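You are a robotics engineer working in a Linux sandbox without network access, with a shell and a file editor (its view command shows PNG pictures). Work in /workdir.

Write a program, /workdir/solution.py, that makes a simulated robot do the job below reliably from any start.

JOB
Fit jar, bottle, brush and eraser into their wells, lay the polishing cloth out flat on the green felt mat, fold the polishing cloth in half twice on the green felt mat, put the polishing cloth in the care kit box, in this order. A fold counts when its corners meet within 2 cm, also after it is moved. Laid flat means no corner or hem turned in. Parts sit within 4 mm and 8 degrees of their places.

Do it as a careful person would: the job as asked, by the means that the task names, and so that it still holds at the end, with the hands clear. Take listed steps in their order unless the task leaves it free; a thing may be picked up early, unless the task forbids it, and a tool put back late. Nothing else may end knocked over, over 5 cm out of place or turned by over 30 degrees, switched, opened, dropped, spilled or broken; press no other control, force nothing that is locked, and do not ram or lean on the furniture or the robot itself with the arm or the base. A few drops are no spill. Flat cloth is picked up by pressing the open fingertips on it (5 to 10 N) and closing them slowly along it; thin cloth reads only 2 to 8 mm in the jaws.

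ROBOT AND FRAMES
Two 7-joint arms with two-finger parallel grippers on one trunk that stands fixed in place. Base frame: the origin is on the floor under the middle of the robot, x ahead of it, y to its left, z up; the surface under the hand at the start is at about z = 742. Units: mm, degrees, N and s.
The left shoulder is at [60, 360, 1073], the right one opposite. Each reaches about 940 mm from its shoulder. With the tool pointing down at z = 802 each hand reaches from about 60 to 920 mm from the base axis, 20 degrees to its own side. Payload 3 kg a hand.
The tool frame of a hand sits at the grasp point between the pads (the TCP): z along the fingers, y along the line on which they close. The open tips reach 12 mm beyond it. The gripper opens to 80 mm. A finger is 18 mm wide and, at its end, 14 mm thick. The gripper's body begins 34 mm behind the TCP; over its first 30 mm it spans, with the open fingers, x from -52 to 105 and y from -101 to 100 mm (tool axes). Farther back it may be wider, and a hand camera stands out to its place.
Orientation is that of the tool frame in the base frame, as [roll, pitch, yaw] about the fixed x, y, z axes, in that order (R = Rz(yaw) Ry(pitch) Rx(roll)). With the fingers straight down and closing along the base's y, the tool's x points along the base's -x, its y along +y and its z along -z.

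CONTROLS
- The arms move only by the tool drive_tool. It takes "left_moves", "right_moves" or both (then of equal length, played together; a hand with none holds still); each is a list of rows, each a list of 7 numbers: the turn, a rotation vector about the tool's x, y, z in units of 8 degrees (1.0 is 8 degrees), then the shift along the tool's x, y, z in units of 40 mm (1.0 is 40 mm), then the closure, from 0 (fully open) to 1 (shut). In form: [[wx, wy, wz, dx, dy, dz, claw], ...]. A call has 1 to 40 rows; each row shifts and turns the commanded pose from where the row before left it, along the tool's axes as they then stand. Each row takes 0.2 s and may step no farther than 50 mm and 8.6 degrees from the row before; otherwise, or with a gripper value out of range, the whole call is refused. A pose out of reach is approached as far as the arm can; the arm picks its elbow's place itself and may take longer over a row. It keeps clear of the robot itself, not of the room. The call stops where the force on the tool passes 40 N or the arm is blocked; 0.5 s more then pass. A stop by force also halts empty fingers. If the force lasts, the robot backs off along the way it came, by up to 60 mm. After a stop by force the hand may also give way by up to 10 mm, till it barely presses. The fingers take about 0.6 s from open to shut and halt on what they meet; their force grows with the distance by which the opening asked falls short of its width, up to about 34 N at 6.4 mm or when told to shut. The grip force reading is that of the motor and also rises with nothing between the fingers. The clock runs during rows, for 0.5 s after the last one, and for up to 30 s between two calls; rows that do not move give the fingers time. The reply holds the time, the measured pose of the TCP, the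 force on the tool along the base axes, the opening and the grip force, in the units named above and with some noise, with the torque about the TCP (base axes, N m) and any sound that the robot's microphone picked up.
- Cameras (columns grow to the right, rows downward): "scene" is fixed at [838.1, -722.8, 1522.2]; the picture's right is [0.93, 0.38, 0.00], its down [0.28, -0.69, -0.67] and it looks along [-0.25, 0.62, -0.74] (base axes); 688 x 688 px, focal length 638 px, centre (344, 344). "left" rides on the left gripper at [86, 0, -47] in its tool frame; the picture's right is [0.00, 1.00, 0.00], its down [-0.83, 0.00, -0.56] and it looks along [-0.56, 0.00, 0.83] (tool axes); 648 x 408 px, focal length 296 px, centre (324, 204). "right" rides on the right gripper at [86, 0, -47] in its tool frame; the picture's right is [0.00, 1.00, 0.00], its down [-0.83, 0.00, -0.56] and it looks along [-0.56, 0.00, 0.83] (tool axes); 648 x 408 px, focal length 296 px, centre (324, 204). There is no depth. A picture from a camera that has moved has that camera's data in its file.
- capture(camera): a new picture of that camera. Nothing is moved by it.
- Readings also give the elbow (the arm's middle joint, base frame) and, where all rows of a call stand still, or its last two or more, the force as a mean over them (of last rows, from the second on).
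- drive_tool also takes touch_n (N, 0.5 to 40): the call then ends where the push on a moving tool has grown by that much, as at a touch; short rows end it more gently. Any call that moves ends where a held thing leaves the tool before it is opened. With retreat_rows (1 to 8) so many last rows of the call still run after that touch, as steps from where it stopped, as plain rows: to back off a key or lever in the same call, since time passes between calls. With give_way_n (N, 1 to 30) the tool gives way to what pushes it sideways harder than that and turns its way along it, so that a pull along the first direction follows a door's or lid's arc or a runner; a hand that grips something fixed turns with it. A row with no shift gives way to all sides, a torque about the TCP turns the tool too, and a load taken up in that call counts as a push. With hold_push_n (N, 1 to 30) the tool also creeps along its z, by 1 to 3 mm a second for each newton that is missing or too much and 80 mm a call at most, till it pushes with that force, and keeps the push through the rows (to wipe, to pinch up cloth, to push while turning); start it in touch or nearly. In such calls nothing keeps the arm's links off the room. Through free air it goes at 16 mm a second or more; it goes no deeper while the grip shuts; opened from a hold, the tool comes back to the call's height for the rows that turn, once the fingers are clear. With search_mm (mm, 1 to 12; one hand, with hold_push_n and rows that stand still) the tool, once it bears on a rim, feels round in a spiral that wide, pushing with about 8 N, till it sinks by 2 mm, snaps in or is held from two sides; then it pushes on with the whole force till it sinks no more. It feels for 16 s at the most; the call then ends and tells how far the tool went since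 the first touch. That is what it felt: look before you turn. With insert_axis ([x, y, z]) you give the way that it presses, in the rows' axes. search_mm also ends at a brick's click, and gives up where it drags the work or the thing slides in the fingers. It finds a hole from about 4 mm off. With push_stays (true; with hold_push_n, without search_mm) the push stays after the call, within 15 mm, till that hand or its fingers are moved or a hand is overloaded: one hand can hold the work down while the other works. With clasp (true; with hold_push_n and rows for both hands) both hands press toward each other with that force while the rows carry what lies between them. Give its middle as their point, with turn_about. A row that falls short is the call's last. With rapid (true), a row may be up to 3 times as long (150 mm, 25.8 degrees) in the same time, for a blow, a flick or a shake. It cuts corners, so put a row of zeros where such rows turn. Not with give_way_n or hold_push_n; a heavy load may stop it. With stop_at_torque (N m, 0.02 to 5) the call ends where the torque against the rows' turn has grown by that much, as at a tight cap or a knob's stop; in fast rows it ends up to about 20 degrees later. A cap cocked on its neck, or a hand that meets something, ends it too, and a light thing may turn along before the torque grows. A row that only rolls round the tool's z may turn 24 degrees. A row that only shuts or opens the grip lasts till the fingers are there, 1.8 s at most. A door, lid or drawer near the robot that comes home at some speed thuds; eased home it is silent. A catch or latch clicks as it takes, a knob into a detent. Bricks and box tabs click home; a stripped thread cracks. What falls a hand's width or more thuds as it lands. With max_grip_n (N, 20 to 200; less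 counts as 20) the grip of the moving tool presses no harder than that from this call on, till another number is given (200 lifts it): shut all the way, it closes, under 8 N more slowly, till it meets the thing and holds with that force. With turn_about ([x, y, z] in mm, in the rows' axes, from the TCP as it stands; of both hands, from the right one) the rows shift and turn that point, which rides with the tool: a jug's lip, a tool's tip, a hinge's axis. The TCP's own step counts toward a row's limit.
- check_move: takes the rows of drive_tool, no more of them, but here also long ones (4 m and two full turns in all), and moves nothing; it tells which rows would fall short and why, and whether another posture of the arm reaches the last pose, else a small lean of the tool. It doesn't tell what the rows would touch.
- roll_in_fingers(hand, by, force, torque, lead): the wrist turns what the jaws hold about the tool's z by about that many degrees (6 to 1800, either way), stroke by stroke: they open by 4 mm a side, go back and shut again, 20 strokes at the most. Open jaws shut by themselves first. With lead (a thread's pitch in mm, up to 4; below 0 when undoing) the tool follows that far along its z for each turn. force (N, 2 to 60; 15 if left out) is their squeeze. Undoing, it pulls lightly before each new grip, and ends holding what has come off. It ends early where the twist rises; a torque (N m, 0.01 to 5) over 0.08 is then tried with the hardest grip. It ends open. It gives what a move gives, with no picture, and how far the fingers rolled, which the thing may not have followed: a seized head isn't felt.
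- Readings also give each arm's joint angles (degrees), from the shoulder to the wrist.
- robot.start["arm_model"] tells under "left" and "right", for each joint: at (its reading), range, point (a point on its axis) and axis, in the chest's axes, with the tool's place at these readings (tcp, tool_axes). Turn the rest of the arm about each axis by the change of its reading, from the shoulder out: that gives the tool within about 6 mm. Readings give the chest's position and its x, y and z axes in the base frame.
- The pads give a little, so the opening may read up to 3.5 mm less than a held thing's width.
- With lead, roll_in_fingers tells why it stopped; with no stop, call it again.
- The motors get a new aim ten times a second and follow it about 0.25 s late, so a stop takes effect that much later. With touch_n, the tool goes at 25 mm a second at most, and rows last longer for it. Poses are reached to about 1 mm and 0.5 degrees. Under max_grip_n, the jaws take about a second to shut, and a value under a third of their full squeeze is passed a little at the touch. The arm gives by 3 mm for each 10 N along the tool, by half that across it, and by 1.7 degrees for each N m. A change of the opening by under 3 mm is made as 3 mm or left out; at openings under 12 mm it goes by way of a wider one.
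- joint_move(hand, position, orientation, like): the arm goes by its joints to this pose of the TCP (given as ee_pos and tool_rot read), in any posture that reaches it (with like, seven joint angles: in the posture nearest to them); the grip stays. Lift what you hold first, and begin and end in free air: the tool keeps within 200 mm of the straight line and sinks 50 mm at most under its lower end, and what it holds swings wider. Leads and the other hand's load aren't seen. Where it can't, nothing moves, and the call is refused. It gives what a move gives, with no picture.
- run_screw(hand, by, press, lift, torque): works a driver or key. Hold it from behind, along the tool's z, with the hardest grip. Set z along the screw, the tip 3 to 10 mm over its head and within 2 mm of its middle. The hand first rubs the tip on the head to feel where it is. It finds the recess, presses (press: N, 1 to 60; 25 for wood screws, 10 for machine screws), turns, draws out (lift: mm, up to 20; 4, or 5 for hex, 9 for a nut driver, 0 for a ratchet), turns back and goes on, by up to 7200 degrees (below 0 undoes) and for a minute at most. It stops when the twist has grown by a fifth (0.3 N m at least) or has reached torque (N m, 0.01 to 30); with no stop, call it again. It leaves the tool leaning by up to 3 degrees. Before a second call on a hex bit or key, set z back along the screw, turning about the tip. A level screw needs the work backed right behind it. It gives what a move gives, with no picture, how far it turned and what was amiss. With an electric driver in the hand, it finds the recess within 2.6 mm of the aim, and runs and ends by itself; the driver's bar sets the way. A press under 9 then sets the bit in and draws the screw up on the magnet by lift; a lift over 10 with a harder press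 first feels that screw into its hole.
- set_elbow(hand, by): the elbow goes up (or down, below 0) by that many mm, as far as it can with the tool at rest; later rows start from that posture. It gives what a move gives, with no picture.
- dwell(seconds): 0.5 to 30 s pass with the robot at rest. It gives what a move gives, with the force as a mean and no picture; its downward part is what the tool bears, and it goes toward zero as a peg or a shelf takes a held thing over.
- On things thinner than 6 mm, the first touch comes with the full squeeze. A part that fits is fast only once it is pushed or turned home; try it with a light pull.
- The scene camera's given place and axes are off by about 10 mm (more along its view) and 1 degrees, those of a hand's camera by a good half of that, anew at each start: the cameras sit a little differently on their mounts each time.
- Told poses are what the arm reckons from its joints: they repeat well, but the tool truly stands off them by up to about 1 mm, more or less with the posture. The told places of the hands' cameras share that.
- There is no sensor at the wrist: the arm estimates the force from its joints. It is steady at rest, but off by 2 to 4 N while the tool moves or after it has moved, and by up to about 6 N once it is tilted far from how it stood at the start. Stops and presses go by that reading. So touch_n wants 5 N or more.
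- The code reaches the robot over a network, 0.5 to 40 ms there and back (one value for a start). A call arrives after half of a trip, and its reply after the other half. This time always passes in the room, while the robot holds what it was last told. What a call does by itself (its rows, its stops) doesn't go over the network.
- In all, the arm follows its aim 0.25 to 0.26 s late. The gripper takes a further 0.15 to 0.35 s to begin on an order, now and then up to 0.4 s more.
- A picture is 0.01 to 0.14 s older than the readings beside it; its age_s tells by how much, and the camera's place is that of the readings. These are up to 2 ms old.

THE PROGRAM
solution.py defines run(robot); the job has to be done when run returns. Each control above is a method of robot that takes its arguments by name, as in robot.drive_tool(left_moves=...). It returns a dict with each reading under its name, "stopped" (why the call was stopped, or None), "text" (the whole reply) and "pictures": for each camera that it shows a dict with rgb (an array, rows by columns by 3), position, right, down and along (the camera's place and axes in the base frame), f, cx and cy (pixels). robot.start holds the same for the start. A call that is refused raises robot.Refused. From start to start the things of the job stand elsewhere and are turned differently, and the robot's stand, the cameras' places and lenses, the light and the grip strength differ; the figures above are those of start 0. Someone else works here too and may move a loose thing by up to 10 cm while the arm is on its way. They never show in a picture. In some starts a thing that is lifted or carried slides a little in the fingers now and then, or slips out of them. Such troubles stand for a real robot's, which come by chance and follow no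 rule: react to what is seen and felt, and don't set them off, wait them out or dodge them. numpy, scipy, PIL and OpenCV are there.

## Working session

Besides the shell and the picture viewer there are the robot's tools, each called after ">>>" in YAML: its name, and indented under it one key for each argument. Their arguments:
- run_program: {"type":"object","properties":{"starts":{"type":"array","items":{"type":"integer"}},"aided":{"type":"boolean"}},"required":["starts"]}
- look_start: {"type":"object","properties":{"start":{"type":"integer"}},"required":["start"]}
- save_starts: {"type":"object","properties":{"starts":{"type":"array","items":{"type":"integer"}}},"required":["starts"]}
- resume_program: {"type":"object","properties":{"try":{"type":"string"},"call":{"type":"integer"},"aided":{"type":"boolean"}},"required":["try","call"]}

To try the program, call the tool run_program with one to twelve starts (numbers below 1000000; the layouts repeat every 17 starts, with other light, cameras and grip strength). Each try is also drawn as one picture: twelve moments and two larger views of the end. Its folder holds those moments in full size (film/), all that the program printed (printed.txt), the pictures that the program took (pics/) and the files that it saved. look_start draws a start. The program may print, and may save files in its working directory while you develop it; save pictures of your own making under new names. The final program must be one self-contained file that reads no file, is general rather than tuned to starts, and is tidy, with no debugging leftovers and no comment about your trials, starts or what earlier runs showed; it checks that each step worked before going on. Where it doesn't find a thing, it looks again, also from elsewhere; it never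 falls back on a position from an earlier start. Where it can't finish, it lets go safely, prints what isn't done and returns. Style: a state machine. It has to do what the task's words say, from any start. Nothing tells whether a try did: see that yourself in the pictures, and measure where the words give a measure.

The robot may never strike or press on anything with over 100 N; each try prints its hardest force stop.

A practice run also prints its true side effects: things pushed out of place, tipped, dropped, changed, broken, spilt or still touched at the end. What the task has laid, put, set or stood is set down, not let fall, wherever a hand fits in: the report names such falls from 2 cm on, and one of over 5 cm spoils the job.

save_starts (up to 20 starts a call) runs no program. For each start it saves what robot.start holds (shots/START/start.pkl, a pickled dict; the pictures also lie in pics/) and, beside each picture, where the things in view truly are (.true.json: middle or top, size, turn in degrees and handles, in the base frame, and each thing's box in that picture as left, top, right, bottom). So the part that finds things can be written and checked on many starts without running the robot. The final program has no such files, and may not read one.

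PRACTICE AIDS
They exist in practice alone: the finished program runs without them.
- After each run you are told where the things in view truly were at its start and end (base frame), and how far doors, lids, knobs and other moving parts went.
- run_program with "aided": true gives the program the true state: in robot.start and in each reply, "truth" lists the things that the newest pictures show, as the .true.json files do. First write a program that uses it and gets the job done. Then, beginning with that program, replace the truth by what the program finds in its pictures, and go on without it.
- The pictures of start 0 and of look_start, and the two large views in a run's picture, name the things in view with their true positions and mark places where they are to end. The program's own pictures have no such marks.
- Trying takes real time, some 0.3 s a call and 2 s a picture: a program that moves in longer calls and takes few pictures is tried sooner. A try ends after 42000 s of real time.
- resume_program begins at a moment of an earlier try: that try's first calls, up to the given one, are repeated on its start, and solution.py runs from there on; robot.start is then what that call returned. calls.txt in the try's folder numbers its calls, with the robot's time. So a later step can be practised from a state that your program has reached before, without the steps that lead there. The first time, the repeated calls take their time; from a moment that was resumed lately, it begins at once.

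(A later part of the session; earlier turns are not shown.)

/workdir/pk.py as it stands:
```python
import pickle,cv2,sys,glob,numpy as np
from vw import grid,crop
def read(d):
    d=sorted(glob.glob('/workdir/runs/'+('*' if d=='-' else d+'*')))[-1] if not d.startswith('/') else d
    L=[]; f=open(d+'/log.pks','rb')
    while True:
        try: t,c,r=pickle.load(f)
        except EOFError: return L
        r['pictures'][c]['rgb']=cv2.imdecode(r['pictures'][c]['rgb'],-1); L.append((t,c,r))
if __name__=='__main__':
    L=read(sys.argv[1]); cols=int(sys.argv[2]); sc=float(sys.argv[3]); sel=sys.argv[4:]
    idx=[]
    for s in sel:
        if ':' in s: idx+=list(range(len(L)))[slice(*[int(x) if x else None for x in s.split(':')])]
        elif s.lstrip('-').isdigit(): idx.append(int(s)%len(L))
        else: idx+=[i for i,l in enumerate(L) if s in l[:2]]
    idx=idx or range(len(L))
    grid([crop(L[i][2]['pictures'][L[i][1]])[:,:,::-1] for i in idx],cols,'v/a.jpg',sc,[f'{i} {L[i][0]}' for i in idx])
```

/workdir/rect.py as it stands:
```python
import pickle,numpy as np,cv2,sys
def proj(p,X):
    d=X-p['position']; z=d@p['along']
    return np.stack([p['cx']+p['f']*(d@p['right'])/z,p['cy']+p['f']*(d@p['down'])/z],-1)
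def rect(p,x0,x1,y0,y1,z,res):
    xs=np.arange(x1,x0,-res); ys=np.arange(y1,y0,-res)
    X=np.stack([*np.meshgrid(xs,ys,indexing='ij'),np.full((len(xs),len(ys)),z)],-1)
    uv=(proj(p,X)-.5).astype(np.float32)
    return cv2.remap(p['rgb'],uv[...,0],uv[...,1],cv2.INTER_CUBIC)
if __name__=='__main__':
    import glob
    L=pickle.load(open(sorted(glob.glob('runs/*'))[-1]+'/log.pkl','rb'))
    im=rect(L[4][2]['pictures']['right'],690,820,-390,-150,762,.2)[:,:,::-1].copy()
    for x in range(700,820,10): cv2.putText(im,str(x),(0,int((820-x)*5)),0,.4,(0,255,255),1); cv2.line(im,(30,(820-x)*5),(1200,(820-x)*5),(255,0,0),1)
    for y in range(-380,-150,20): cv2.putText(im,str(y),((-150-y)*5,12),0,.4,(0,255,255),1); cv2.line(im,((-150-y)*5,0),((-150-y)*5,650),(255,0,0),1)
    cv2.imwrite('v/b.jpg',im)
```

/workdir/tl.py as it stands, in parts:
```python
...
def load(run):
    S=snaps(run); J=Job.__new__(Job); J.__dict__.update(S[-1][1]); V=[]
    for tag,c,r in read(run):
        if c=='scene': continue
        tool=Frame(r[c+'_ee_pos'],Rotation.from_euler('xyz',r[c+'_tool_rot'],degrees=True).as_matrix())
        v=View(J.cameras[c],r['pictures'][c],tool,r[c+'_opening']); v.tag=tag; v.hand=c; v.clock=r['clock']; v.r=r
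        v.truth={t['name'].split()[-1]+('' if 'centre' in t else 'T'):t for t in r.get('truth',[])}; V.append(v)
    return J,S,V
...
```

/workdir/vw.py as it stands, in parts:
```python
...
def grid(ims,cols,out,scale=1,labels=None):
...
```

```bash
cd /workdir && cat > mz.py <<'E'
# python3 mz.py cols scale x0 y0 x1 y1 run:idx,idx ...
import sys
from pk import read
from vw import grid
x0,y0,x1,y1=map(int,sys.argv[3:7]); ims=[];lab=[]
for a in sys.argv[7:]:
    r,ix=a.split(':'); L=read(r)
    for i in map(int,ix.split(',')): ims.append(L[i][2]['pictures'][L[i][1]]['rgb'][y0:y1,x0:x1,::-1]); lab.append(f'{r} {i}{L[i][1][0]}')
grid(ims,int(sys.argv[1]),'v/a.jpg',float(sys.argv[2]),lab)
E
python3 mz.py 4 1.3 174 130 474 408 070_start61:49,50,51,52 070_start72:56,57,58,59 070_start68:58,59 070_start66:65,66
```

```text
(no output)
```

View /workdir/v/a.jpg

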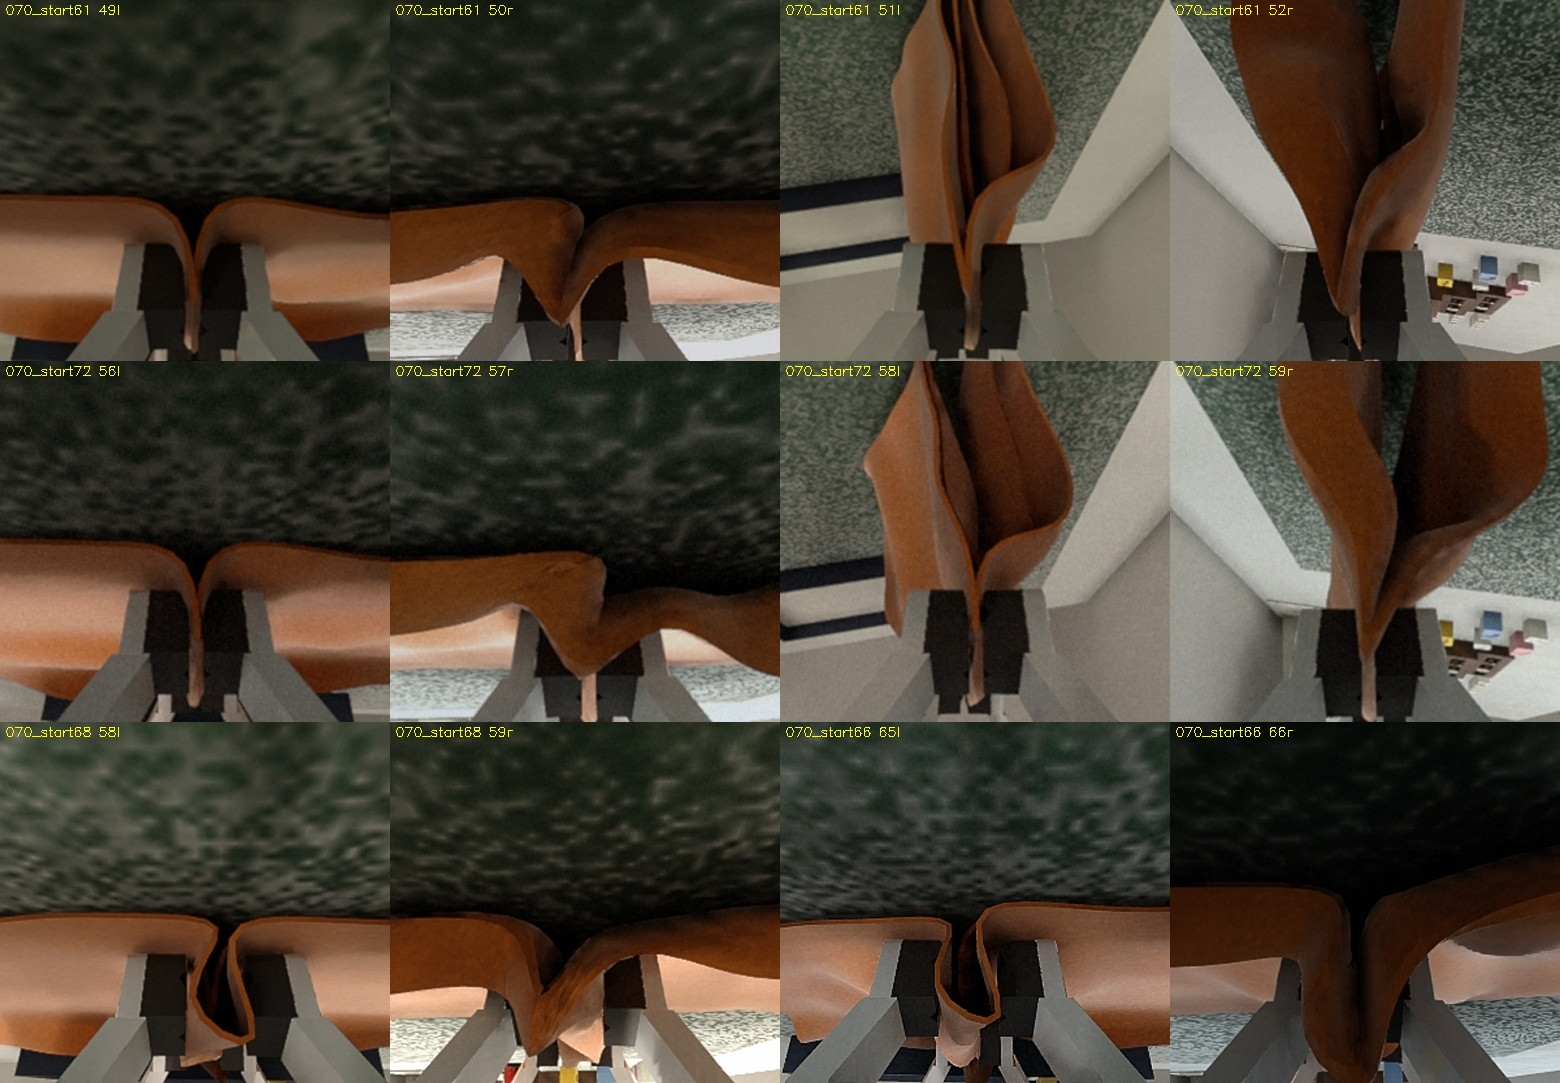

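```bash
cd /workdir && python3 - <<'E'
from pk import read
import pickle,glob,numpy as np
d=pickle.load(open(glob.glob('shots/*/start.pkl')[0],'rb'))
print([j['range'] for j in d['arm_model']['right']['joints']] if 'joints' in d['arm_model']['right'] else d['arm_model']['right'])
for run in ('070_start65','069_start60'):
    L=read(run); print(run)
    for i,(t,c,r) in enumerate(L[:33]):
        if c=='right': print(i,t,r['right_ee_pos'],r['right_tool_rot'],r['right_joint angles'],r['right_elbow'][2])
E
grep -h 'out of reach' runs/070_start65/trace.txt | head -1 | cut -c100-700; grep -c 'out of reach' runs/0{68,69,70}*/trace.txt | grep -v ':0'; grep -h 'at its end' runs/0{56,57,68,69}*/trace.txt runs/070_start{61,62,63,64,66,67,68,69,70,71,72}/trace.txt | cut -c1-260 | head
```

```text
{'at': [16.77, -1.02, 7.93, 130.37, 0.19, 50.68, 24.61], 'range': [[-164.0, 164.0], [-99.0, 99.0], [-164.0, 164.0], [6.0, 174.0], [-164.0, 164.0], [-33.0, 179.0], [-209.0, 119.0]], 'point': [[60.0, -360.0, 0.0], [60.0, -360.0, 0.0], [54.6, -361.6, 315.9], [129.5, -327.2, 317.4], [447.0, -181.6, 137.7], [447.0, -181.6, 137.7], [526.9, -145.0, 30.6]], 'axis': [[0.0, 0.0, 1.0], [-0.2886, 0.9574, 0.0], [-0.0171, -0.0052, 0.9998], [-0.4179, 0.9085, -0.0025], [0.7031, 0.3217, -0.6342], [-0.416, 0.9093, 0.0001], [-0.0006, -0.0001, -1.0]], 'slides': [False, False, False, False, False, False, False], 'tcp': [526.9, -145.0, -69.4], 'tool_axes': [[-1.0, 0.0005, 0.0006], [0.0005, 1.0, -0.0001], [-0.0006, -0.0001, -1.0]]}
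070_start65
1 survey [616.3, -220.1, 1029.3] [179.9, -20.1, -179.9] [5.1, 18.6, 8.6, 97.5, 2.0, 83.6, 13.1] 1346.1
3 survey [736.1, -220.2, 1029.5] [180.0, -10.0, 180.0] [6.2, 34.8, 7.0, 73.0, -1.9, 82.2, 12.8] 1286.1
5 survey [758.6, -417.9, 900.3] [180.0, -9.9, 179.9] [-6.2, 43.7, 2.3, 77.1, -2.5, 69.1, -3.3] 1245.1
7 survey [753.6, -376.4, 889.9] [179.8, -20.3, -99.7] [-3.4, 40.4, 8.2, 86.4, -28.7, 61.7, -61.5] 1261.0
9 survey [710.2, -399.4, 900.0] [-180.0, -20.2, -25.3] [-24.2, 26.6, 20.5, 116.2, -39.8, 24.1, -127.3] 1320.9
10 take_part [713.8, -62.7, 891.5] [179.5, 0.0, -149.9] [15.2, 42.0, 11.7, 84.3, -9.0, 54.7, -1.0] 1253.9
11 take_part [713.8, -61.8, 813.3] [179.5, 0.0, -149.8] [16.1, 49.4, 10.5, 83.6, -10.1, 48.0, -0.5] 1217.0
12 take_part [715.9, -61.6, 777.5] [-179.9, -0.1, -149.8] [16.9, 53.7, 9.6, 81.4, -10.9, 45.9, 0.0] 1194.0
13 insert_part [756.8, -353.8, 814.4] [179.8, -0.1, -149.8] [-7.6, 45.5, 9.5, 90.5, -9.4, 45.0, -24.4] 1236.9
14 let_go [757.5, -353.4, 890.5] [-179.9, -0.1, -150.3] [-7.8, 38.2, 10.1, 90.8, -8.1, 51.7, -24.5] 1271.0
15 take_part [608.2, -31.7, 890.6] [179.7, 0.1, -150.0] [16.1, 29.2, 15.9, 107.0, -10.5, 45.2, 7.5] 1310.0
16 take_part [608.3, -31.9, 854.9] [179.7, 0.1, -150.0] [16.8, 32.9, 14.9, 106.9, -11.8, 41.6, 8.2] 1295.2
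17 take_part [608.0, -31.6, 803.7] [-179.8, 0.0, -150.0] [18.4, 38.6, 13.0, 106.0, -13.8, 37.0, 9.8] 1269.9
18 insert_part [758.8, -411.2, 840.3] [-179.8, -0.1, -149.9] [-11.5, 43.2, 8.8, 90.1, -8.4, 47.3, -29.4] 1247.1
19 let_go [758.1, -411.2, 890.5] [-179.8, 0.0, -150.0] [-11.8, 38.3, 9.2, 90.4, -7.5, 51.8, -29.9] 1270.0
20 take_part [512.9, -141.0, 892.0] [179.9, 0.2, -62.5] [-9.7, 11.4, 34.7, 136.6, -11.1, 34.6, -83.9] 1369.0
21 take_part [513.5, -140.0, 810.9] [179.9, 0.3, -62.6] [-3.6, 23.8, 26.4, 135.1, -24.0, 25.5, -74.6] 1331.9
22 take_part [513.9, -139.4, 776.6] [179.9, 0.3, -63.1] [-0.1, 29.0, 22.1, 133.4, -28.4, 22.0, -70.8] 1312.0
23 insert_part [774.8, -490.2, 812.8] [180.0, 0.0, -90.1] [-21.9, 51.5, 15.1, 80.7, -15.5, 49.8, -92.1] 1207.1
24 let_go [773.9, -491.1, 889.5] [180.0, 0.1, -90.1] [-23.1, 44.2, 16.6, 81.6, -13.7, 56.1, -93.2] 1244.0
25 take_part [784.6, -140.4, 890.1] [179.7, -30.0, 14.2] [-9.0, 44.5, 27.2, 95.7, -52.0, 19.1, -141.8] 1247.0
26 take_part [784.6, -140.2, 811.9] [179.7, -30.0, 14.2] [-3.7, 52.6, 20.1, 91.3, -57.6, 13.4, -135.8] 1203.0
27 take_part [784.5, -142.2, 777.8] [179.8, -30.0, 13.6] [-1.5, 56.5, 16.8, 88.7, -59.5, 11.1, -132.8] 1182.2
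28 insert_part [735.4, -477.5, 814.7] [-179.9, -30.2, 0.2] [-5.6, 53.0, -16.4, 78.0, -133.3, -27.0, -50.4] 1199.9
29 let_go [736.0, -478.1, 890.3] [179.9, -30.0, 0.3] [-6.3, 46.9, -13.1, 74.7, -149.6, -32.8, -35.1] 1229.8
31 smooth_cloth [695.5, -464.7, 903.6] [-179.9, -26.7, -23.3] [9.3, 41.9, -25.1, 83.3, -163.3, -32.5, 5.1] 1258.0
32 study_cloth [684.7, -425.1, 899.9] [-178.1, -26.1, -31.4] [19.2, 42.0, -31.8, 86.6, -162.2, -32.6, 16.9] 1261.2
069_start60
1 survey [616.8, -219.8, 1029.7] [-179.9, -19.9, 179.9] [5.8, 18.6, 7.9, 97.4, 2.0, 83.6, 13.2] 1346.0
3 survey [736.8, -219.3, 1030.5] [179.8, -10.0, 180.0] [6.6, 35.1, 6.5, 72.4, -1.4, 82.4, 12.6] 1285.1
5 survey [763.8, -420.0, 900.1] [-179.8, -10.1, 179.9] [-5.8, 44.9, 1.6, 75.0, -2.3, 70.2, -3.5] 1238.9
7 survey [756.4, -378.7, 890.4] [179.9, -20.1, -100.0] [-3.2, 40.7, 7.6, 85.8, -28.1, 61.6, -61.9] 1258.9
9 survey [713.8, -403.0, 900.1] [-179.9, -20.0, -24.6] [-24.4, 27.1, 20.5, 115.5, -38.8, 24.1, -129.2] 1318.9
10 take_part [517.4, 16.0, 889.5] [-180.0, -0.1, -135.0] [18.7, 23.2, 21.3, 117.8, -12.5, 41.1, 2.9] 1333.0
11 take_part [517.5, 15.9, 810.9] [-180.0, -0.1, -135.0] [21.4, 32.4, 17.6, 117.0, -17.3, 33.0, 6.0] 1298.0
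12 take_part [517.8, 15.6, 776.6] [-180.0, 0.0, -135.0] [21.6, 37.1, 16.9, 115.8, -20.5, 30.0, 8.1] 1277.0
13 insert_part [758.1, -355.2, 813.5] [-180.0, -0.1, -135.0] [-11.0, 46.2, 13.5, 90.1, -13.8, 45.4, -36.7] 1233.7
14 let_go [757.5, -353.9, 890.0] [-180.0, 0.0, -135.0] [-11.8, 38.7, 14.8, 90.8, -11.7, 52.0, -37.8] 1270.0
15 take_part [618.1, -122.3, 889.6] [-179.6, 0.1, -150.1] [6.6, 24.6, 17.1, 114.8, -11.1, 41.9, 0.7] 1326.9
16 take_part [618.1, -121.9, 853.2] [-179.7, 0.1, -150.1] [7.6, 28.6, 15.9, 114.8, -12.8, 38.0, 1.8] 1312.1
17 take_part [618.0, -122.8, 803.5] [-179.7, 0.1, -150.1] [9.0, 34.5, 13.8, 113.9, -15.0, 33.1, 3.2] 1288.1
18 insert_part [756.9, -414.1, 840.1] [-179.7, 0.1, -150.1] [-13.3, 43.1, 10.5, 90.7, -10.2, 46.9, -28.5] 1248.1
19 let_go [757.8, -413.6, 890.1] [179.8, 0.1, -150.1] [-15.1, 38.9, 12.9, 90.1, -10.0, 52.1, -28.7] 1268.0
20 take_part [490.1, -117.4, 889.2] [-179.8, -0.1, -111.2] [-2.2, 9.9, 30.9, 138.5, -9.7, 33.3, -32.4] 1372.1
21 take_part [490.4, -117.6, 808.5] [-179.8, -0.1, -111.2] [3.2, 22.3, 23.2, 137.2, -22.4, 23.7, -23.3] 1337.3
22 take_part [490.2, -117.9, 773.9] [-179.8, -0.1, -111.6] [6.7, 27.6, 18.8, 135.7, -26.7, 19.9, -19.6] 1316.9
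23 insert_part [773.6, -490.8, 811.5] [-179.7, -0.2, -90.6] [-26.6, 52.6, 21.1, 81.1, -22.0, 50.1, -88.4] 1204.1
24 let_go [773.3, -490.6, 889.9] [179.8, -0.2, -89.6] [-27.6, 45.4, 23.0, 81.4, -19.6, 57.3, -90.6] 1241.1
25 take_part [749.7, -63.7, 890.8] [180.0, 27.9, -124.0] [-2.7, 43.4, 28.1, 96.8, -2.5, 21.6, -39.0] 1252.1
26 take_part [750.2, -64.6, 812.2] [180.0, 27.9, -124.0] [-0.7, 52.3, 25.7, 94.1, -4.1, 15.6, -40.3] 1207.0
27 take_part [750.3, -64.2, 778.6] [-180.0, 28.0, -123.5] [-0.1, 56.7, 25.2, 91.8, -4.7, 13.9, -41.5] 1183.8
28 insert_part [735.7, -479.5, 815.8] [179.9, 28.0, 179.7] [-18.0, 40.0, 9.1, 113.2, 9.1, -0.4, -21.2] 1263.0
29 let_go [735.6, -479.0, 889.6] [179.9, 28.0, 179.6] [-17.5, 30.3, 8.3, 115.9, 8.9, 6.7, -19.6] 1305.0
32 study_cloth [665.8, -113.7, 1030.0] [180.0, -20.0, -168.9] [7.0, 36.6, 20.5, 71.3, -7.1, 93.5, 15.4] 1281.2
.1 g0 right hand out of reach, approached as far as the arm can: row 3 (row 3: joint 5, 6 at its end (1 is at the shoulder); short by 3.0 mm and 2.0 degrees)
runs/069_start55/trace.txt:2
runs/070_start65/trace.txt:182
#200 t=268.7 real 3 n=24   | l [430.5, 420.8, 999.2] [-180.0, 0.1, 179.9] F[0.7, 1.3, 0.8] o80.0 g0 | r [703.5, -339.2, 902.8] [-179.9, -27.5, -18.3] F[1.6, 0.6, 0.6] o80.0 g0 right hand out of reach, approached as far as the arm can: row 3 (row 3: joint 5, 6 
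#201 t=269.4 real 1 n=22   | l [430.5, 420.6, 999.2] [-180.0, 0.1, 179.9] F[0.7, 1.2, 0.9] o80.0 g0 | r [699.2, -340.0, 903.9] [-180.0, -27.5, -19.7] F[1.7, 0.9, 1.1] o80.0 g0 right hand out of reach, approached as far as the arm can: row 1 (row 1: joint 5, 6 
```

```bash
cd /workdir && ls && wc -l m_*.py && cat m_head.py m_motion.py
```

```text
__pycache__
build.py
dev.py
dev_drop.py
devjob.py
ed.py
geo.py
lib0.py
lp.py
m_cloth.py
m_fabric.py
m_head.py
m_job.py
m_main.py
m_motion.py
m_plan.py
m_things.py
m_vision.py
mont.py
mp.py
mz.py
old_cloth1.txt
pics
pk.py
rect.py
runs
s1.py
shots
sm.py
solution.py
start0
t1.py
t10.py
t11.py
t12.py
t2.py
t3.py
t4.py
t5.py
t6.py
t7.py
t8.py
t9.py
t_plan.py
tl.py
tv.py
tv2.py
tv3.py
tv4.py
v
v2.sh
vw.py
x1.py
x2.py
x3.py
zm.py
  295 m_cloth.py
   97 m_fabric.py
   13 m_head.py
  347 m_job.py
   21 m_main.py
  168 m_motion.py
  174 m_plan.py
   86 m_things.py
  414 m_vision.py
 1615 total
import math
from collections import Counter
from copy import copy
from dataclasses import dataclass
from functools import cache, cached_property
from itertools import product

import cv2
import numpy as np
from scipy import ndimage
from scipy.optimize import least_squares
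from scipy.spatial.transform import Rotation

# ---------------------------------------------------------------------------
# Poses and motion
#
# A pose is [x, y, z, yaw, pitch, roll]. All zero angles: fingers down, closing
# along the base's y, camera on the robot's side. Pitch swings the fingertips
# away from the camera, roll swings them to the left.
# ---------------------------------------------------------------------------

HANDS = ("left", "right")
FINGERS_DOWN = np.diag([-1.0, 1.0, -1.0])
FULL_OPENING = 80.0
TIP_LENGTH = 12.0
TRAVEL_Z = 890.0
UP = np.array([0.0, 0.0, 1.0])


def vec(*values):
    return np.array(values, float)


def unit(v):
    return v / (np.linalg.norm(v, axis=-1, keepdims=True) + 1e-9)


def heading(degrees):
    return vec(math.cos(math.radians(degrees)), math.sin(math.radians(degrees)))


def bearing(v):
    return math.degrees(math.atan2(v[1], v[0]))


def wrap(degrees, period=360.0):
    return (degrees + period / 2) % period - period / 2


def turned(yaw, pitch=0.0, roll=0.0):
    return Rotation.from_euler("ZYX", [yaw, -pitch, roll], degrees=True).as_matrix()


def tool_axes(pose):
    return turned(*pose[3:]) @ FINGERS_DOWN


def pose_from(position, axes, near_yaw):
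    yaw, pitch, roll = Rotation.from_matrix(axes @ FINGERS_DOWN).as_euler("ZYX", degrees=True)
    return vec(*position, near_yaw + wrap(yaw - near_yaw), -pitch, roll)


def raised(pose, by):
    return pose + vec(0, 0, by, 0, 0, 0)


def at_height(pose, z):
    return raised(pose, z - pose[2])


class Arms:
    """Drives both arms through base-frame poses and keeps their last readings."""

    def __init__(self, robot):
        self.robot = robot
        self.reading = robot.start
        self.aim = {hand: np.zeros(6) for hand in HANDS}
        self.aim = {hand: self.pose(hand) for hand in HANDS}
        self.gap = {hand: self.opening(hand) for hand in HANDS}

    def pose(self, hand):
        axes = Rotation.from_euler("xyz", self.reading[hand + "_tool_rot"], degrees=True).as_matrix()
        return pose_from(self.reading[hand + "_ee_pos"], axes, self.aim[hand][3])

    def opening(self, hand):
        return self.reading[hand + "_opening"]

    def force(self, hand):
        return np.array(self.reading[hand + "_force"], float)

    def rows(self, start, poses, gaps):
        rows = []
        for pose, gap in zip(poses, gaps):
            axes = tool_axes(start)
            turn = Rotation.from_matrix(axes.T @ tool_axes(pose)).as_rotvec(degrees=True) / 8
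            shift = axes.T @ (pose[:3] - start[:3]) / 40
            rows.append([*turn.tolist(), *shift.tolist(), float(np.clip(1 - gap / FULL_OPENING, 0, 1))])
            start = pose
        return rows

    def play(self, paths, gaps=None, **options):
        """Runs one pose a row for each hand in paths. Returns why it stopped, or None."""
        count = len(next(iter(paths.values())))
        gaps = {hand: np.broadcast_to((gaps or {}).get(hand, self.gap[hand]), count) for hand in paths}
        for first in range(0, count, 40):
            part = slice(first, first + 40)
            moves = {hand + "_moves": self.rows(self.aim[hand], paths[hand][part], gaps[hand][part])
                     for hand in paths}
            self.reading = self.robot.drive_tool(**moves, **options)
            stopped = self.reading["stopped"] or ("out of reach" in self.reading["text"] and "out of reach")
            for hand in paths:
                self.aim[hand] = np.array(paths[hand][part][-1], float)
                self.gap[hand] = float(gaps[hand][part][-1])
                if stopped or "hold_push_n" in options:
                    self.aim[hand] = self.pose(hand)
                    self.aim[hand][2] -= 0.3 * max(0.0, self.force(hand)[2])
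            if stopped:
                return stopped
        return None

    def move(self, routes, step=45.0, turn=8.0, rest=1, gaps=None, **options):
        """Moves hands along straight legs, in step with each other; routes holds each hand's waypoints."""
        routes = {hand: np.vstack([self.aim[hand], route]) for hand, route in routes.items()}
        paths = {hand: [] for hand in routes}
        for leg in range(len(next(iter(routes.values()))) - 1):
            changes = [route[leg + 1] - route[leg] for route in routes.values()]
            count = max(max(np.linalg.norm(c[:3]) / step, np.linalg.norm(c[3:]) / turn) for c in changes)
            count = math.ceil(count - 1e-6)
            for hand, route in routes.items():
                paths[hand] += list(np.linspace(route[leg], route[leg + 1], count + 1)[1:])
        for hand, path in paths.items():
            path += [routes[hand][-1]] * (rest if path else max(rest, 1))
        return self.play(paths, gaps, **options)

    def go(self, hand, *waypoints, gap=None, **options):
        return self.move({hand: waypoints}, gaps=None if gap is None else {hand: gap}, **options)

    def travel(self, targets, gaps=None, height=TRAVEL_Z):
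        """Brings empty hands to their targets: up, across and down."""
        self.move({hand: [at_height(self.aim[hand], max(self.aim[hand][2], height))] for hand in targets}, step=35)
        for hand in targets:
            self.aim[hand] = self.pose(hand)
        above = {hand: [at_height(pose, max(pose[2], height))] for hand, pose in targets.items()}
        if self.move(above, gaps=gaps):
            self.move(above, gaps=gaps)
        if any(pose[2] < height for pose in targets.values()):
            self.move({hand: [pose] for hand, pose in targets.items()}, step=35)

    def set_gap(self, gaps, rows=1, **options):
        """Opens or shuts fingers evenly over so many rows, with the tools at rest."""
        ramps = {hand: np.linspace(min(self.opening(hand), FULL_OPENING), gap, rows + 1)[1:]
                 for hand, gap in gaps.items()}
        return self.play({hand: [self.aim[hand]] * rows for hand in gaps}, ramps, **options)

    def home_in(self, hand, pose, point=(0, 0, 0), tolerance=0.4, tries=5):
        """Corrects the aim until a point (tool frame) of the measured pose is over its place at pose."""
        wanted = pose[:3] + tool_axes(pose) @ point
        for _ in range(tries):
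            now = self.pose(hand)
            miss = vec(*(wanted - now[:3] - tool_axes(now) @ point), *(pose[3:] - now[3:]))
            if np.linalg.norm(miss[:2]) < tolerance and abs(miss[3]) < 0.4:
                break
            self.go(hand, self.aim[hand] + miss * vec(0.8, 0.8, 0.5, 0.8, 0.3, 0.3), rest=1)
        return np.linalg.norm(miss[:2])


SHOULDERS = {"left": vec(60, 360, 1073), "right": vec(60, -360, 1073)}
WRIST_REACH = 706.0
YAW_RANGE = {"left": (-195.0, 105.0), "right": (-105.0, 195.0)}


def reach_margin(hand, pose):
    """How far (mm) the wrist is from full stretch; negative too where the last joint runs out."""
    along = tool_axes(pose)[:, 2]
    outward = pose[:3] - 207 * along - SHOULDERS[hand]
    wrist = outward - 88 * unit(outward - along * (outward @ along))
    low, high = YAW_RANGE[hand]
    twist = pose[3] - bearing(outward)
    return min(WRIST_REACH - np.linalg.norm(wrist), 2 * (twist - low), 2 * (high - twist))
```

```bash
cd /workdir && cat m_cloth.py m_main.py x3.py
```

```text
# ---------------------------------------------------------------------------
# The cloth
# ---------------------------------------------------------------------------

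HALF = CLOTH_SIDE / 2
SLIDE_N = 6
CLOTH_GRIP_N = 20
PINCH_GAP = 57
FIRST_INSET, INSET, DEPTH, ASIDE, PIN_N, CARRY_Z = 18, 20, 38, 0, 4, 812
GATHERED_GAP = 22
MM_PER_N = 0.55
AHEAD, LEFT, BACK, RIGHT = 0.0, 90.0, 180.0, -90.0
SIDE = {"left": 1, "right": -1}
PRESSING_HAND = np.vstack([HAND_BODY, finger_points(FULL_OPENING)])


@dataclass(frozen=True)
class Fold:
    """Both hands pinch the line to fold, lift it till the halves hang together, and lay them down toward the robot.

    Each row of lifting and laying holds the way toward the robot, the height and the lean of the fingers.
    """
    pitch: float
    gap: float
    force: float
    thinnest: float
    lifting: tuple
    laying: tuple


FIRST_FOLD = Fold(0, 57, 8, 1.2, ((0, 800, 0), (0, 830, 0), (-50, 900, 0)),
                  ((-20, 880, 0), (40, 830, 0), (100, 785, 0), (130, 763, 0)))
SECOND_FOLD = Fold(20, 57, 25, 2.6, ((0, 800, 0), (0, 860, 0), (-45, 898, 4), (-95, 906, 10)),
                   ((-85, 885, 12), (-25, 875, 20), (35, 850, 30), (85, 820, 36), (135, 792, 38)))


def touching(pose):
    """The pose at the height where the fingertips just meet flat cloth."""
    return at_height(pose, MAT_Z + TIP_LENGTH + 2.5 + pose[4] / 10)


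class ClothWork(PartStates):
    """Looking at the cloth, sliding it and pinching it."""

    cloth = None

    @property
    def home(self):
        """Where the cloth's middle should be for folding."""
        return vec(self.mat.origin[0] - MAT_SIZE[0] / 2 + HALF + 17, max(0.0, self.box_side + 195))

    @property
    def box_side(self):
        return self.box.origin[1] + BOX_SIZE[1] / 2

    def see_cloth(self, level=MAT_Z + 2):
        """Looks from above, from one place after another, till the cloth's whole rim has been seen."""
        target = self.cloth.centre if self.cloth else self.mat((0, 270, 0))[:2]
        views = []
        for turn, elsewhere in ((0, (0, 0)), (40, (0, 300)), (-40, (-60, -300)), (0, (-250, 0)), (70, (0, 0))):
            views.append(self.unscreened(self.look_at(target - (40, 0), 1030, turn)))
            cloth = Silhouette(views, self.mat.origin, level)
            if cloth.whole:
                self.cloth = cloth
                return cloth
            target = (cloth.centre + cloth.cut.mean(axis=0)) / 2 if cloth.found else self.mat((*elsewhere, 0))[:2]
        raise GiveUp("the cloth was not found")

    def cloth_stayed(self, hand, slack):
        return self.cloth.stayed(self.unscreened(self.look(hand)), slack)

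    def bear_down(self, poses, force):
        """Presses open fingertips on the cloth, by as much as the arms give under that force. Returns the aims."""
        self.arms.move({hand: [raised(touching(pose), 3)] for hand, pose in poses.items()}, step=15, rest=0)
        pressed = {hand: raised(touching(pose), -MM_PER_N * force) for hand, pose in poses.items()}
        self.arms.move({hand: [pose] for hand, pose in pressed.items()}, step=3)
        return pressed

    def plan_slide(self, start, end):
        """The hand and poses that get farthest along a slide; start and end are x, y and the hand's yaw."""
        fence = Obstacle(self.mat @ Frame.upright(0, MAT_SIZE[1] / 2 + 115, 0, 0), (500, 100), 0, TRAVEL_Z)
        obstacles, choices = self.obstacles() + [fence], []
        for hand, flip, pitch in product(HANDS, (-180, 0, 180), (0, 10, 18)):
            poses = [touching(vec(x, y, 0, yaw + flip, pitch, 0)) for x, y, yaw in np.linspace(start, end, 21)]
            margins = [min(reach_margin(hand, pose), 3 * clearance(Frame.of_tool(pose)(PRESSING_HAND), obstacles) - 15)
                       for pose in poses]
            count = next((k for k, margin in enumerate(margins) if margin < 0), len(poses))
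            if count > 1:
                twist = abs(poses[count // 2][3] - bearing(poses[count // 2][:2] - SHOULDERS[hand][:2]))
                merit = count - pitch / 20 + min(40, *margins[:count]) / 40 - twist / 400
                choices.append((merit, hand, poses[0], poses[count - 1]))
        return max(choices, key=lambda choice: choice[0])[1:] if choices else None

    def slide_cloth(self, start, end):
        """Presses the open fingertips on the cloth and slides it over the mat, if it still lies where it did."""
        plan, arms = self.plan_slide(start, end), self.arms
        if plan is None:
            return
        hand, first, last = plan
        self.bring(hand, at_height(first, TRAVEL_Z))
        if not self.cloth_stayed(hand, 20):
            return
        arms.go(hand, raised(first, 45), rest=0)
        height = self.bear_down({hand: first}, SLIDE_N)[hand][2]
        arms.go(hand, at_height(last, height), step=25, turn=5, rest=0)
        arms.go(hand, raised(arms.aim[hand], 50), step=30, rest=0)
        self.cloth.centre = self.cloth.centre + (last - first)[:2] * 0.8

    def work_fingers(self, poses_at, goal):
        """Takes pressed fingers slowly to an opening; poses_at(opening) gives the hands' poses on the way."""
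        arms, hands = self.arms, list(poses_at(goal))
        for _ in range(8):
            now = max((arms.opening(hand) for hand in hands), key=lambda opening: abs(opening - goal))
            if abs(now - goal) < 3:
                break
            gaps = np.linspace(now, goal, 1 + round(abs(now - goal) / 5))[1:]
            paths = {hand: [poses_at(gap)[hand] for gap in gaps] for hand in hands}
            if arms.play(paths, dict.fromkeys(hands, gaps), max_grip_n=200):
                gaps = {hand: arms.opening(hand) for hand in hands}
                arms.move({hand: [poses_at(gaps[hand])[hand]] for hand in hands}, gaps=gaps)

    def pinch(self, poses, force):
        """Gathers a ridge under the pressed fingertips, then takes the pressure off and shuts them on it."""
        pressed = self.bear_down(poses, force)
        self.work_fingers(lambda gap: pressed, GATHERED_GAP)
        for _ in range(3):
            if not self.arms.move({hand: [raised(touching(pose), 2)] for hand, pose in poses.items()}, step=4):
                break
        self.shut_on_cloth(poses)

    def unpinch(self, poses, force, gap=PINCH_GAP):
        """Lets a pinched ridge go and spreads it flat again."""
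        self.arms.set_gap(dict.fromkeys(poses, GATHERED_GAP))
        pressed = self.bear_down(poses, force)
        self.work_fingers(lambda _: pressed, gap)

    def shut_on_cloth(self, hands):
        for _ in range(4):
            stopped = self.arms.set_gap(dict.fromkeys(hands, 0), max_grip_n=CLOTH_GRIP_N)
            if not stopped and all(self.arms.opening(hand) < 10 for hand in hands):
                break

    def fold(self, fold, left, right):
        """Folds the cloth along the line through two points. Returns whether the hands held it to the end."""
        arms, yaw = self.arms, bearing(left - right) - 90
        poses = {hand: vec(*point, MAT_Z + 45, yaw - 90 * SIDE[hand], fold.pitch, -SIDE[hand] * fold.force / 32)
                 for hand, point in zip(HANDS, (left, right))}
        apart = {hand: at_height(pose, TRAVEL_Z) - vec(*heading(pose[3]) * 50, 0, 0, 0, 0) for hand, pose in poses.items()}

        def follow(rows, **options):
            routes = {hand: [vec(*(pose[:2] - heading(yaw) * way), z, *pose[3:5], SIDE[hand] * lean)
                             for way, z, lean in rows] for hand, pose in poses.items()}
            arms.move(routes, **options)

        def holding():
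            return fold.thinnest < arms.opening("left") < 10 and 1.2 < arms.opening("right") < 10

        arms.travel(apart, dict.fromkeys(HANDS, fold.gap))
        if not all(self.cloth_stayed(hand, 8) for hand in HANDS):
            return False
        arms.move({hand: [pose] for hand, pose in poses.items()}, step=30)
        self.pinch(poses, fold.force)
        held = holding()
        self.look("left"), self.look("right")
        if held:
            follow(fold.lifting, step=22, rest=2)
            self.look("left"), self.look("right")
            follow(fold.laying, step=15, rest=0)
            arms.set_gap(dict.fromkeys(HANDS, 24))
            self.cloth.centre = self.cloth.centre - heading(yaw) * 70
        else:
            self.unpinch(poses, fold.force, fold.gap)
        away = vec(*heading(yaw) * -0.8 * fold.laying[-1][2] * held, 35, 0, 0, 0)
        arms.move({hand: [arms.aim[hand] + away] for hand in HANDS}, step=15, rest=0)
        arms.move({hand: [pose] for hand, pose in apart.items()}, rest=0)
        return held


class ClothStates(ClothWork):
    """The states that smooth the cloth, fold it and put it away. Each returns the next state."""

    strokes = 0

    def study_cloth(self):
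        cloth = self.see_cloth()
        if not cloth.spread:
            return self.smooth_cloth
        if not cloth.flat:
            return self.free_corner
        if np.all(np.abs(cloth.centre - self.home) < (15, 30)) and abs(cloth.yaw) < 8:
            return self.fold_once
        return self.centre_cloth

    def smooth_cloth(self):
        """Draws the cloth along the mat by its leading edge; what trails behind unrolls on the felt."""
        cloth = self.cloth
        ends = {RIGHT: self.box_side + 75, LEFT: self.mat.origin[1] + 365}
        way = RIGHT if cloth.centre[1] > sum(ends.values()) / 2 else LEFT
        bunched = cloth.share < 0.5
        aside = -40 if bunched and way == RIGHT else (0, 0, 70, 70, -70, -70)[self.strokes % 6]
        point, facing = cloth.edge(way + cloth.yaw, aside)
        point = point - heading(facing) * FIRST_INSET if bunched else point - heading(facing) * 18
        self.slide_cloth(vec(*point, facing), vec(point[0] + self.home[0] - cloth.centre[0], ends[way], way))
        self.strokes += 1
        return self.study_cloth

    def free_corner(self):
        """Lifts the cloth beside a corner that is turned in, so that it falls free, and lays it down trailing."""
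        _, corner, outward = self.cloth.worst_corner()
        spot = corner - 43 * heading(outward - 45) - 35 * heading(outward + 45)
        plan = self.plan_slide(vec(*spot, outward + 45), vec(*spot + 30 * heading(outward), outward + 45))
        if plan is None:
            return self.smooth_cloth
        hand, first, last = plan
        self.bring(hand, at_height(first, TRAVEL_Z), PINCH_GAP)
        if self.cloth_stayed(hand, 8):
            self.arms.go(hand, raised(first, 45), rest=0)
            self.pinch({hand: first}, FIRST_FOLD.force)
            self.arms.go(hand, raised(first, 30), raised(last, 75), step=15, rest=2)
            self.look(hand)
            self.arms.go(hand, raised(last, 50), raised(first, 15), raised(first, 2), step=10, rest=0)
            self.unpinch({hand: first}, FIRST_FOLD.force)
            self.arms.go(hand, raised(first, 50), step=30, rest=0)
        return self.study_cloth

    def centre_cloth(self):
        """Draws the flat cloth to where it is folded, by the edge that leads on the way there."""
        cloth = self.cloth
        way = 90 * round(bearing(self.home - cloth.centre) / 90)
        reach = 70 if way == AHEAD else HALF - 25
        self.slide_cloth(vec(*cloth.centre + heading(way + cloth.yaw) * reach, way + cloth.yaw),
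                         vec(*self.home + heading(way) * reach, way))
        return self.study_cloth

    def fold_once(self):
        near_left, near_right, far_right, far_left = self.cloth.corners(self.cloth.yaw)
        left, right = (near_left + far_left) / 2, (near_right + far_right) / 2
        inward = 35 * unit(right - left)
        self.fold(FIRST_FOLD, left + inward, right - inward)
        return self.turn_strip if self.see_cloth().folded(1) else self.study_cloth

    def turn_strip(self):
        """Turns the once folded cloth a quarter, so that its open side faces left."""
        self.slide_cloth(vec(*self.cloth.centre, self.cloth.yaw), vec(*self.home, 90))
        return self.fold_twice

    def fold_twice(self):
        cloth = self.see_cloth()
        near, _, _, far = cloth.corners(cloth.yaw)
        inward = heading(bearing(far - near) - 90)
        if not self.fold(SECOND_FOLD, (near + far) / 2 + INSET * inward, (near + far) / 2 + (INSET + 97) * inward):
            return self.fold_twice
        if not self.see_cloth().folded(2):
            raise GiveUp("the second fold is not neat")
        return self.turn_packet

    def turn_packet(self):
        """Turns the folded cloth a quarter, so that its last fold faces the box."""
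        tray = self.box((*TRAY_CENTRE, 0))
        self.slide_cloth(vec(*self.cloth.centre, self.cloth.yaw), vec(tray[0], self.box_side + 130, 90))
        return self.stow_cloth

    def stow_cloth(self):
        cloth, arms = self.see_cloth(), self.arms
        point, facing = cloth.edge(RIGHT + cloth.yaw, -ASIDE)
        tray = self.box((*TRAY_CENTRE, 0))

        def at(way, z, lean=4):
            return vec(*(point + heading(facing) * way), z, facing + 90, 0, lean)

        first = at(4 - DEPTH / 2, TRAVEL_Z)
        self.bring("right", first, DEPTH + 8)
        self.look("right")
        arms.go("right", at_height(first, 800), rest=0)
        height = self.bear_down({"right": first}, PIN_N)["right"][2]
        self.work_fingers(lambda gap: {"right": at(gap / 2 - DEPTH, height)}, 18)
        arms.go("right", at(6 - DEPTH, 760), step=4)
        self.shut_on_cloth(["right"])
        self.look("right")

        def over_tray(way, z):
            return vec(*self.box((TRAY_CENTRE[0] - ASIDE - 5, DEPTH - 32 - way, 0))[:2], z, self.box.yaw, 0, 30)

        arms.go("right", at(10 - DEPTH, 785), at(30 - DEPTH, CARRY_Z, 20), over_tray(-65, CARRY_Z), step=15)
        self.look("right")
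        arms.go("right", over_tray(13, CARRY_Z), over_tray(45, 805), over_tray(60, 790), step=15)
        self.look("right")
        arms.set_gap({"right": 24})
        arms.go("right", over_tray(80, 825), step=15)
        self.cloth.centre = tray[:2]
        return self.check_all

    def check_all(self):
        self.see_cloth(TRAY_FLOOR + 3)
        return None
class Job(ClothStates):
    """Runs the states one after another, each a limited number of times."""

    VISITS = 14

    def run(self, state):
        visits = Counter()
        try:
            while state:
                visits[state.__name__, self.part] += 1
                if visits[state.__name__, self.part] > self.VISITS and state != self.choose_part:
                    raise GiveUp(f"{state.__name__} does not succeed")
                state = state()
        except (GiveUp, self.robot.Refused) as reason:
            print("Stopped:", reason)
        self.arms.travel(PARK, dict.fromkeys(HANDS, FULL_OPENING))


def run(robot):
    job = Job(robot)
    job.run(job.survey)

N=int(os.getcwd().split('start')[-1])%12
INSET=(13,15)[N%2]
DEPTH=(32,42,52)[N%3]
ASIDE=0
if N>=6: SECOND_FOLD=Fold(20,76,25,2.6,((0,800,0),(0,852,0),(-45,889,4),(-95,897,10)),((-85,876,12),(-25,866,20),(35,843,30),(85,816,36),(130,790,38)))
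print('VARIANT',INSET,DEPTH,SECOND_FOLD.gap)
```

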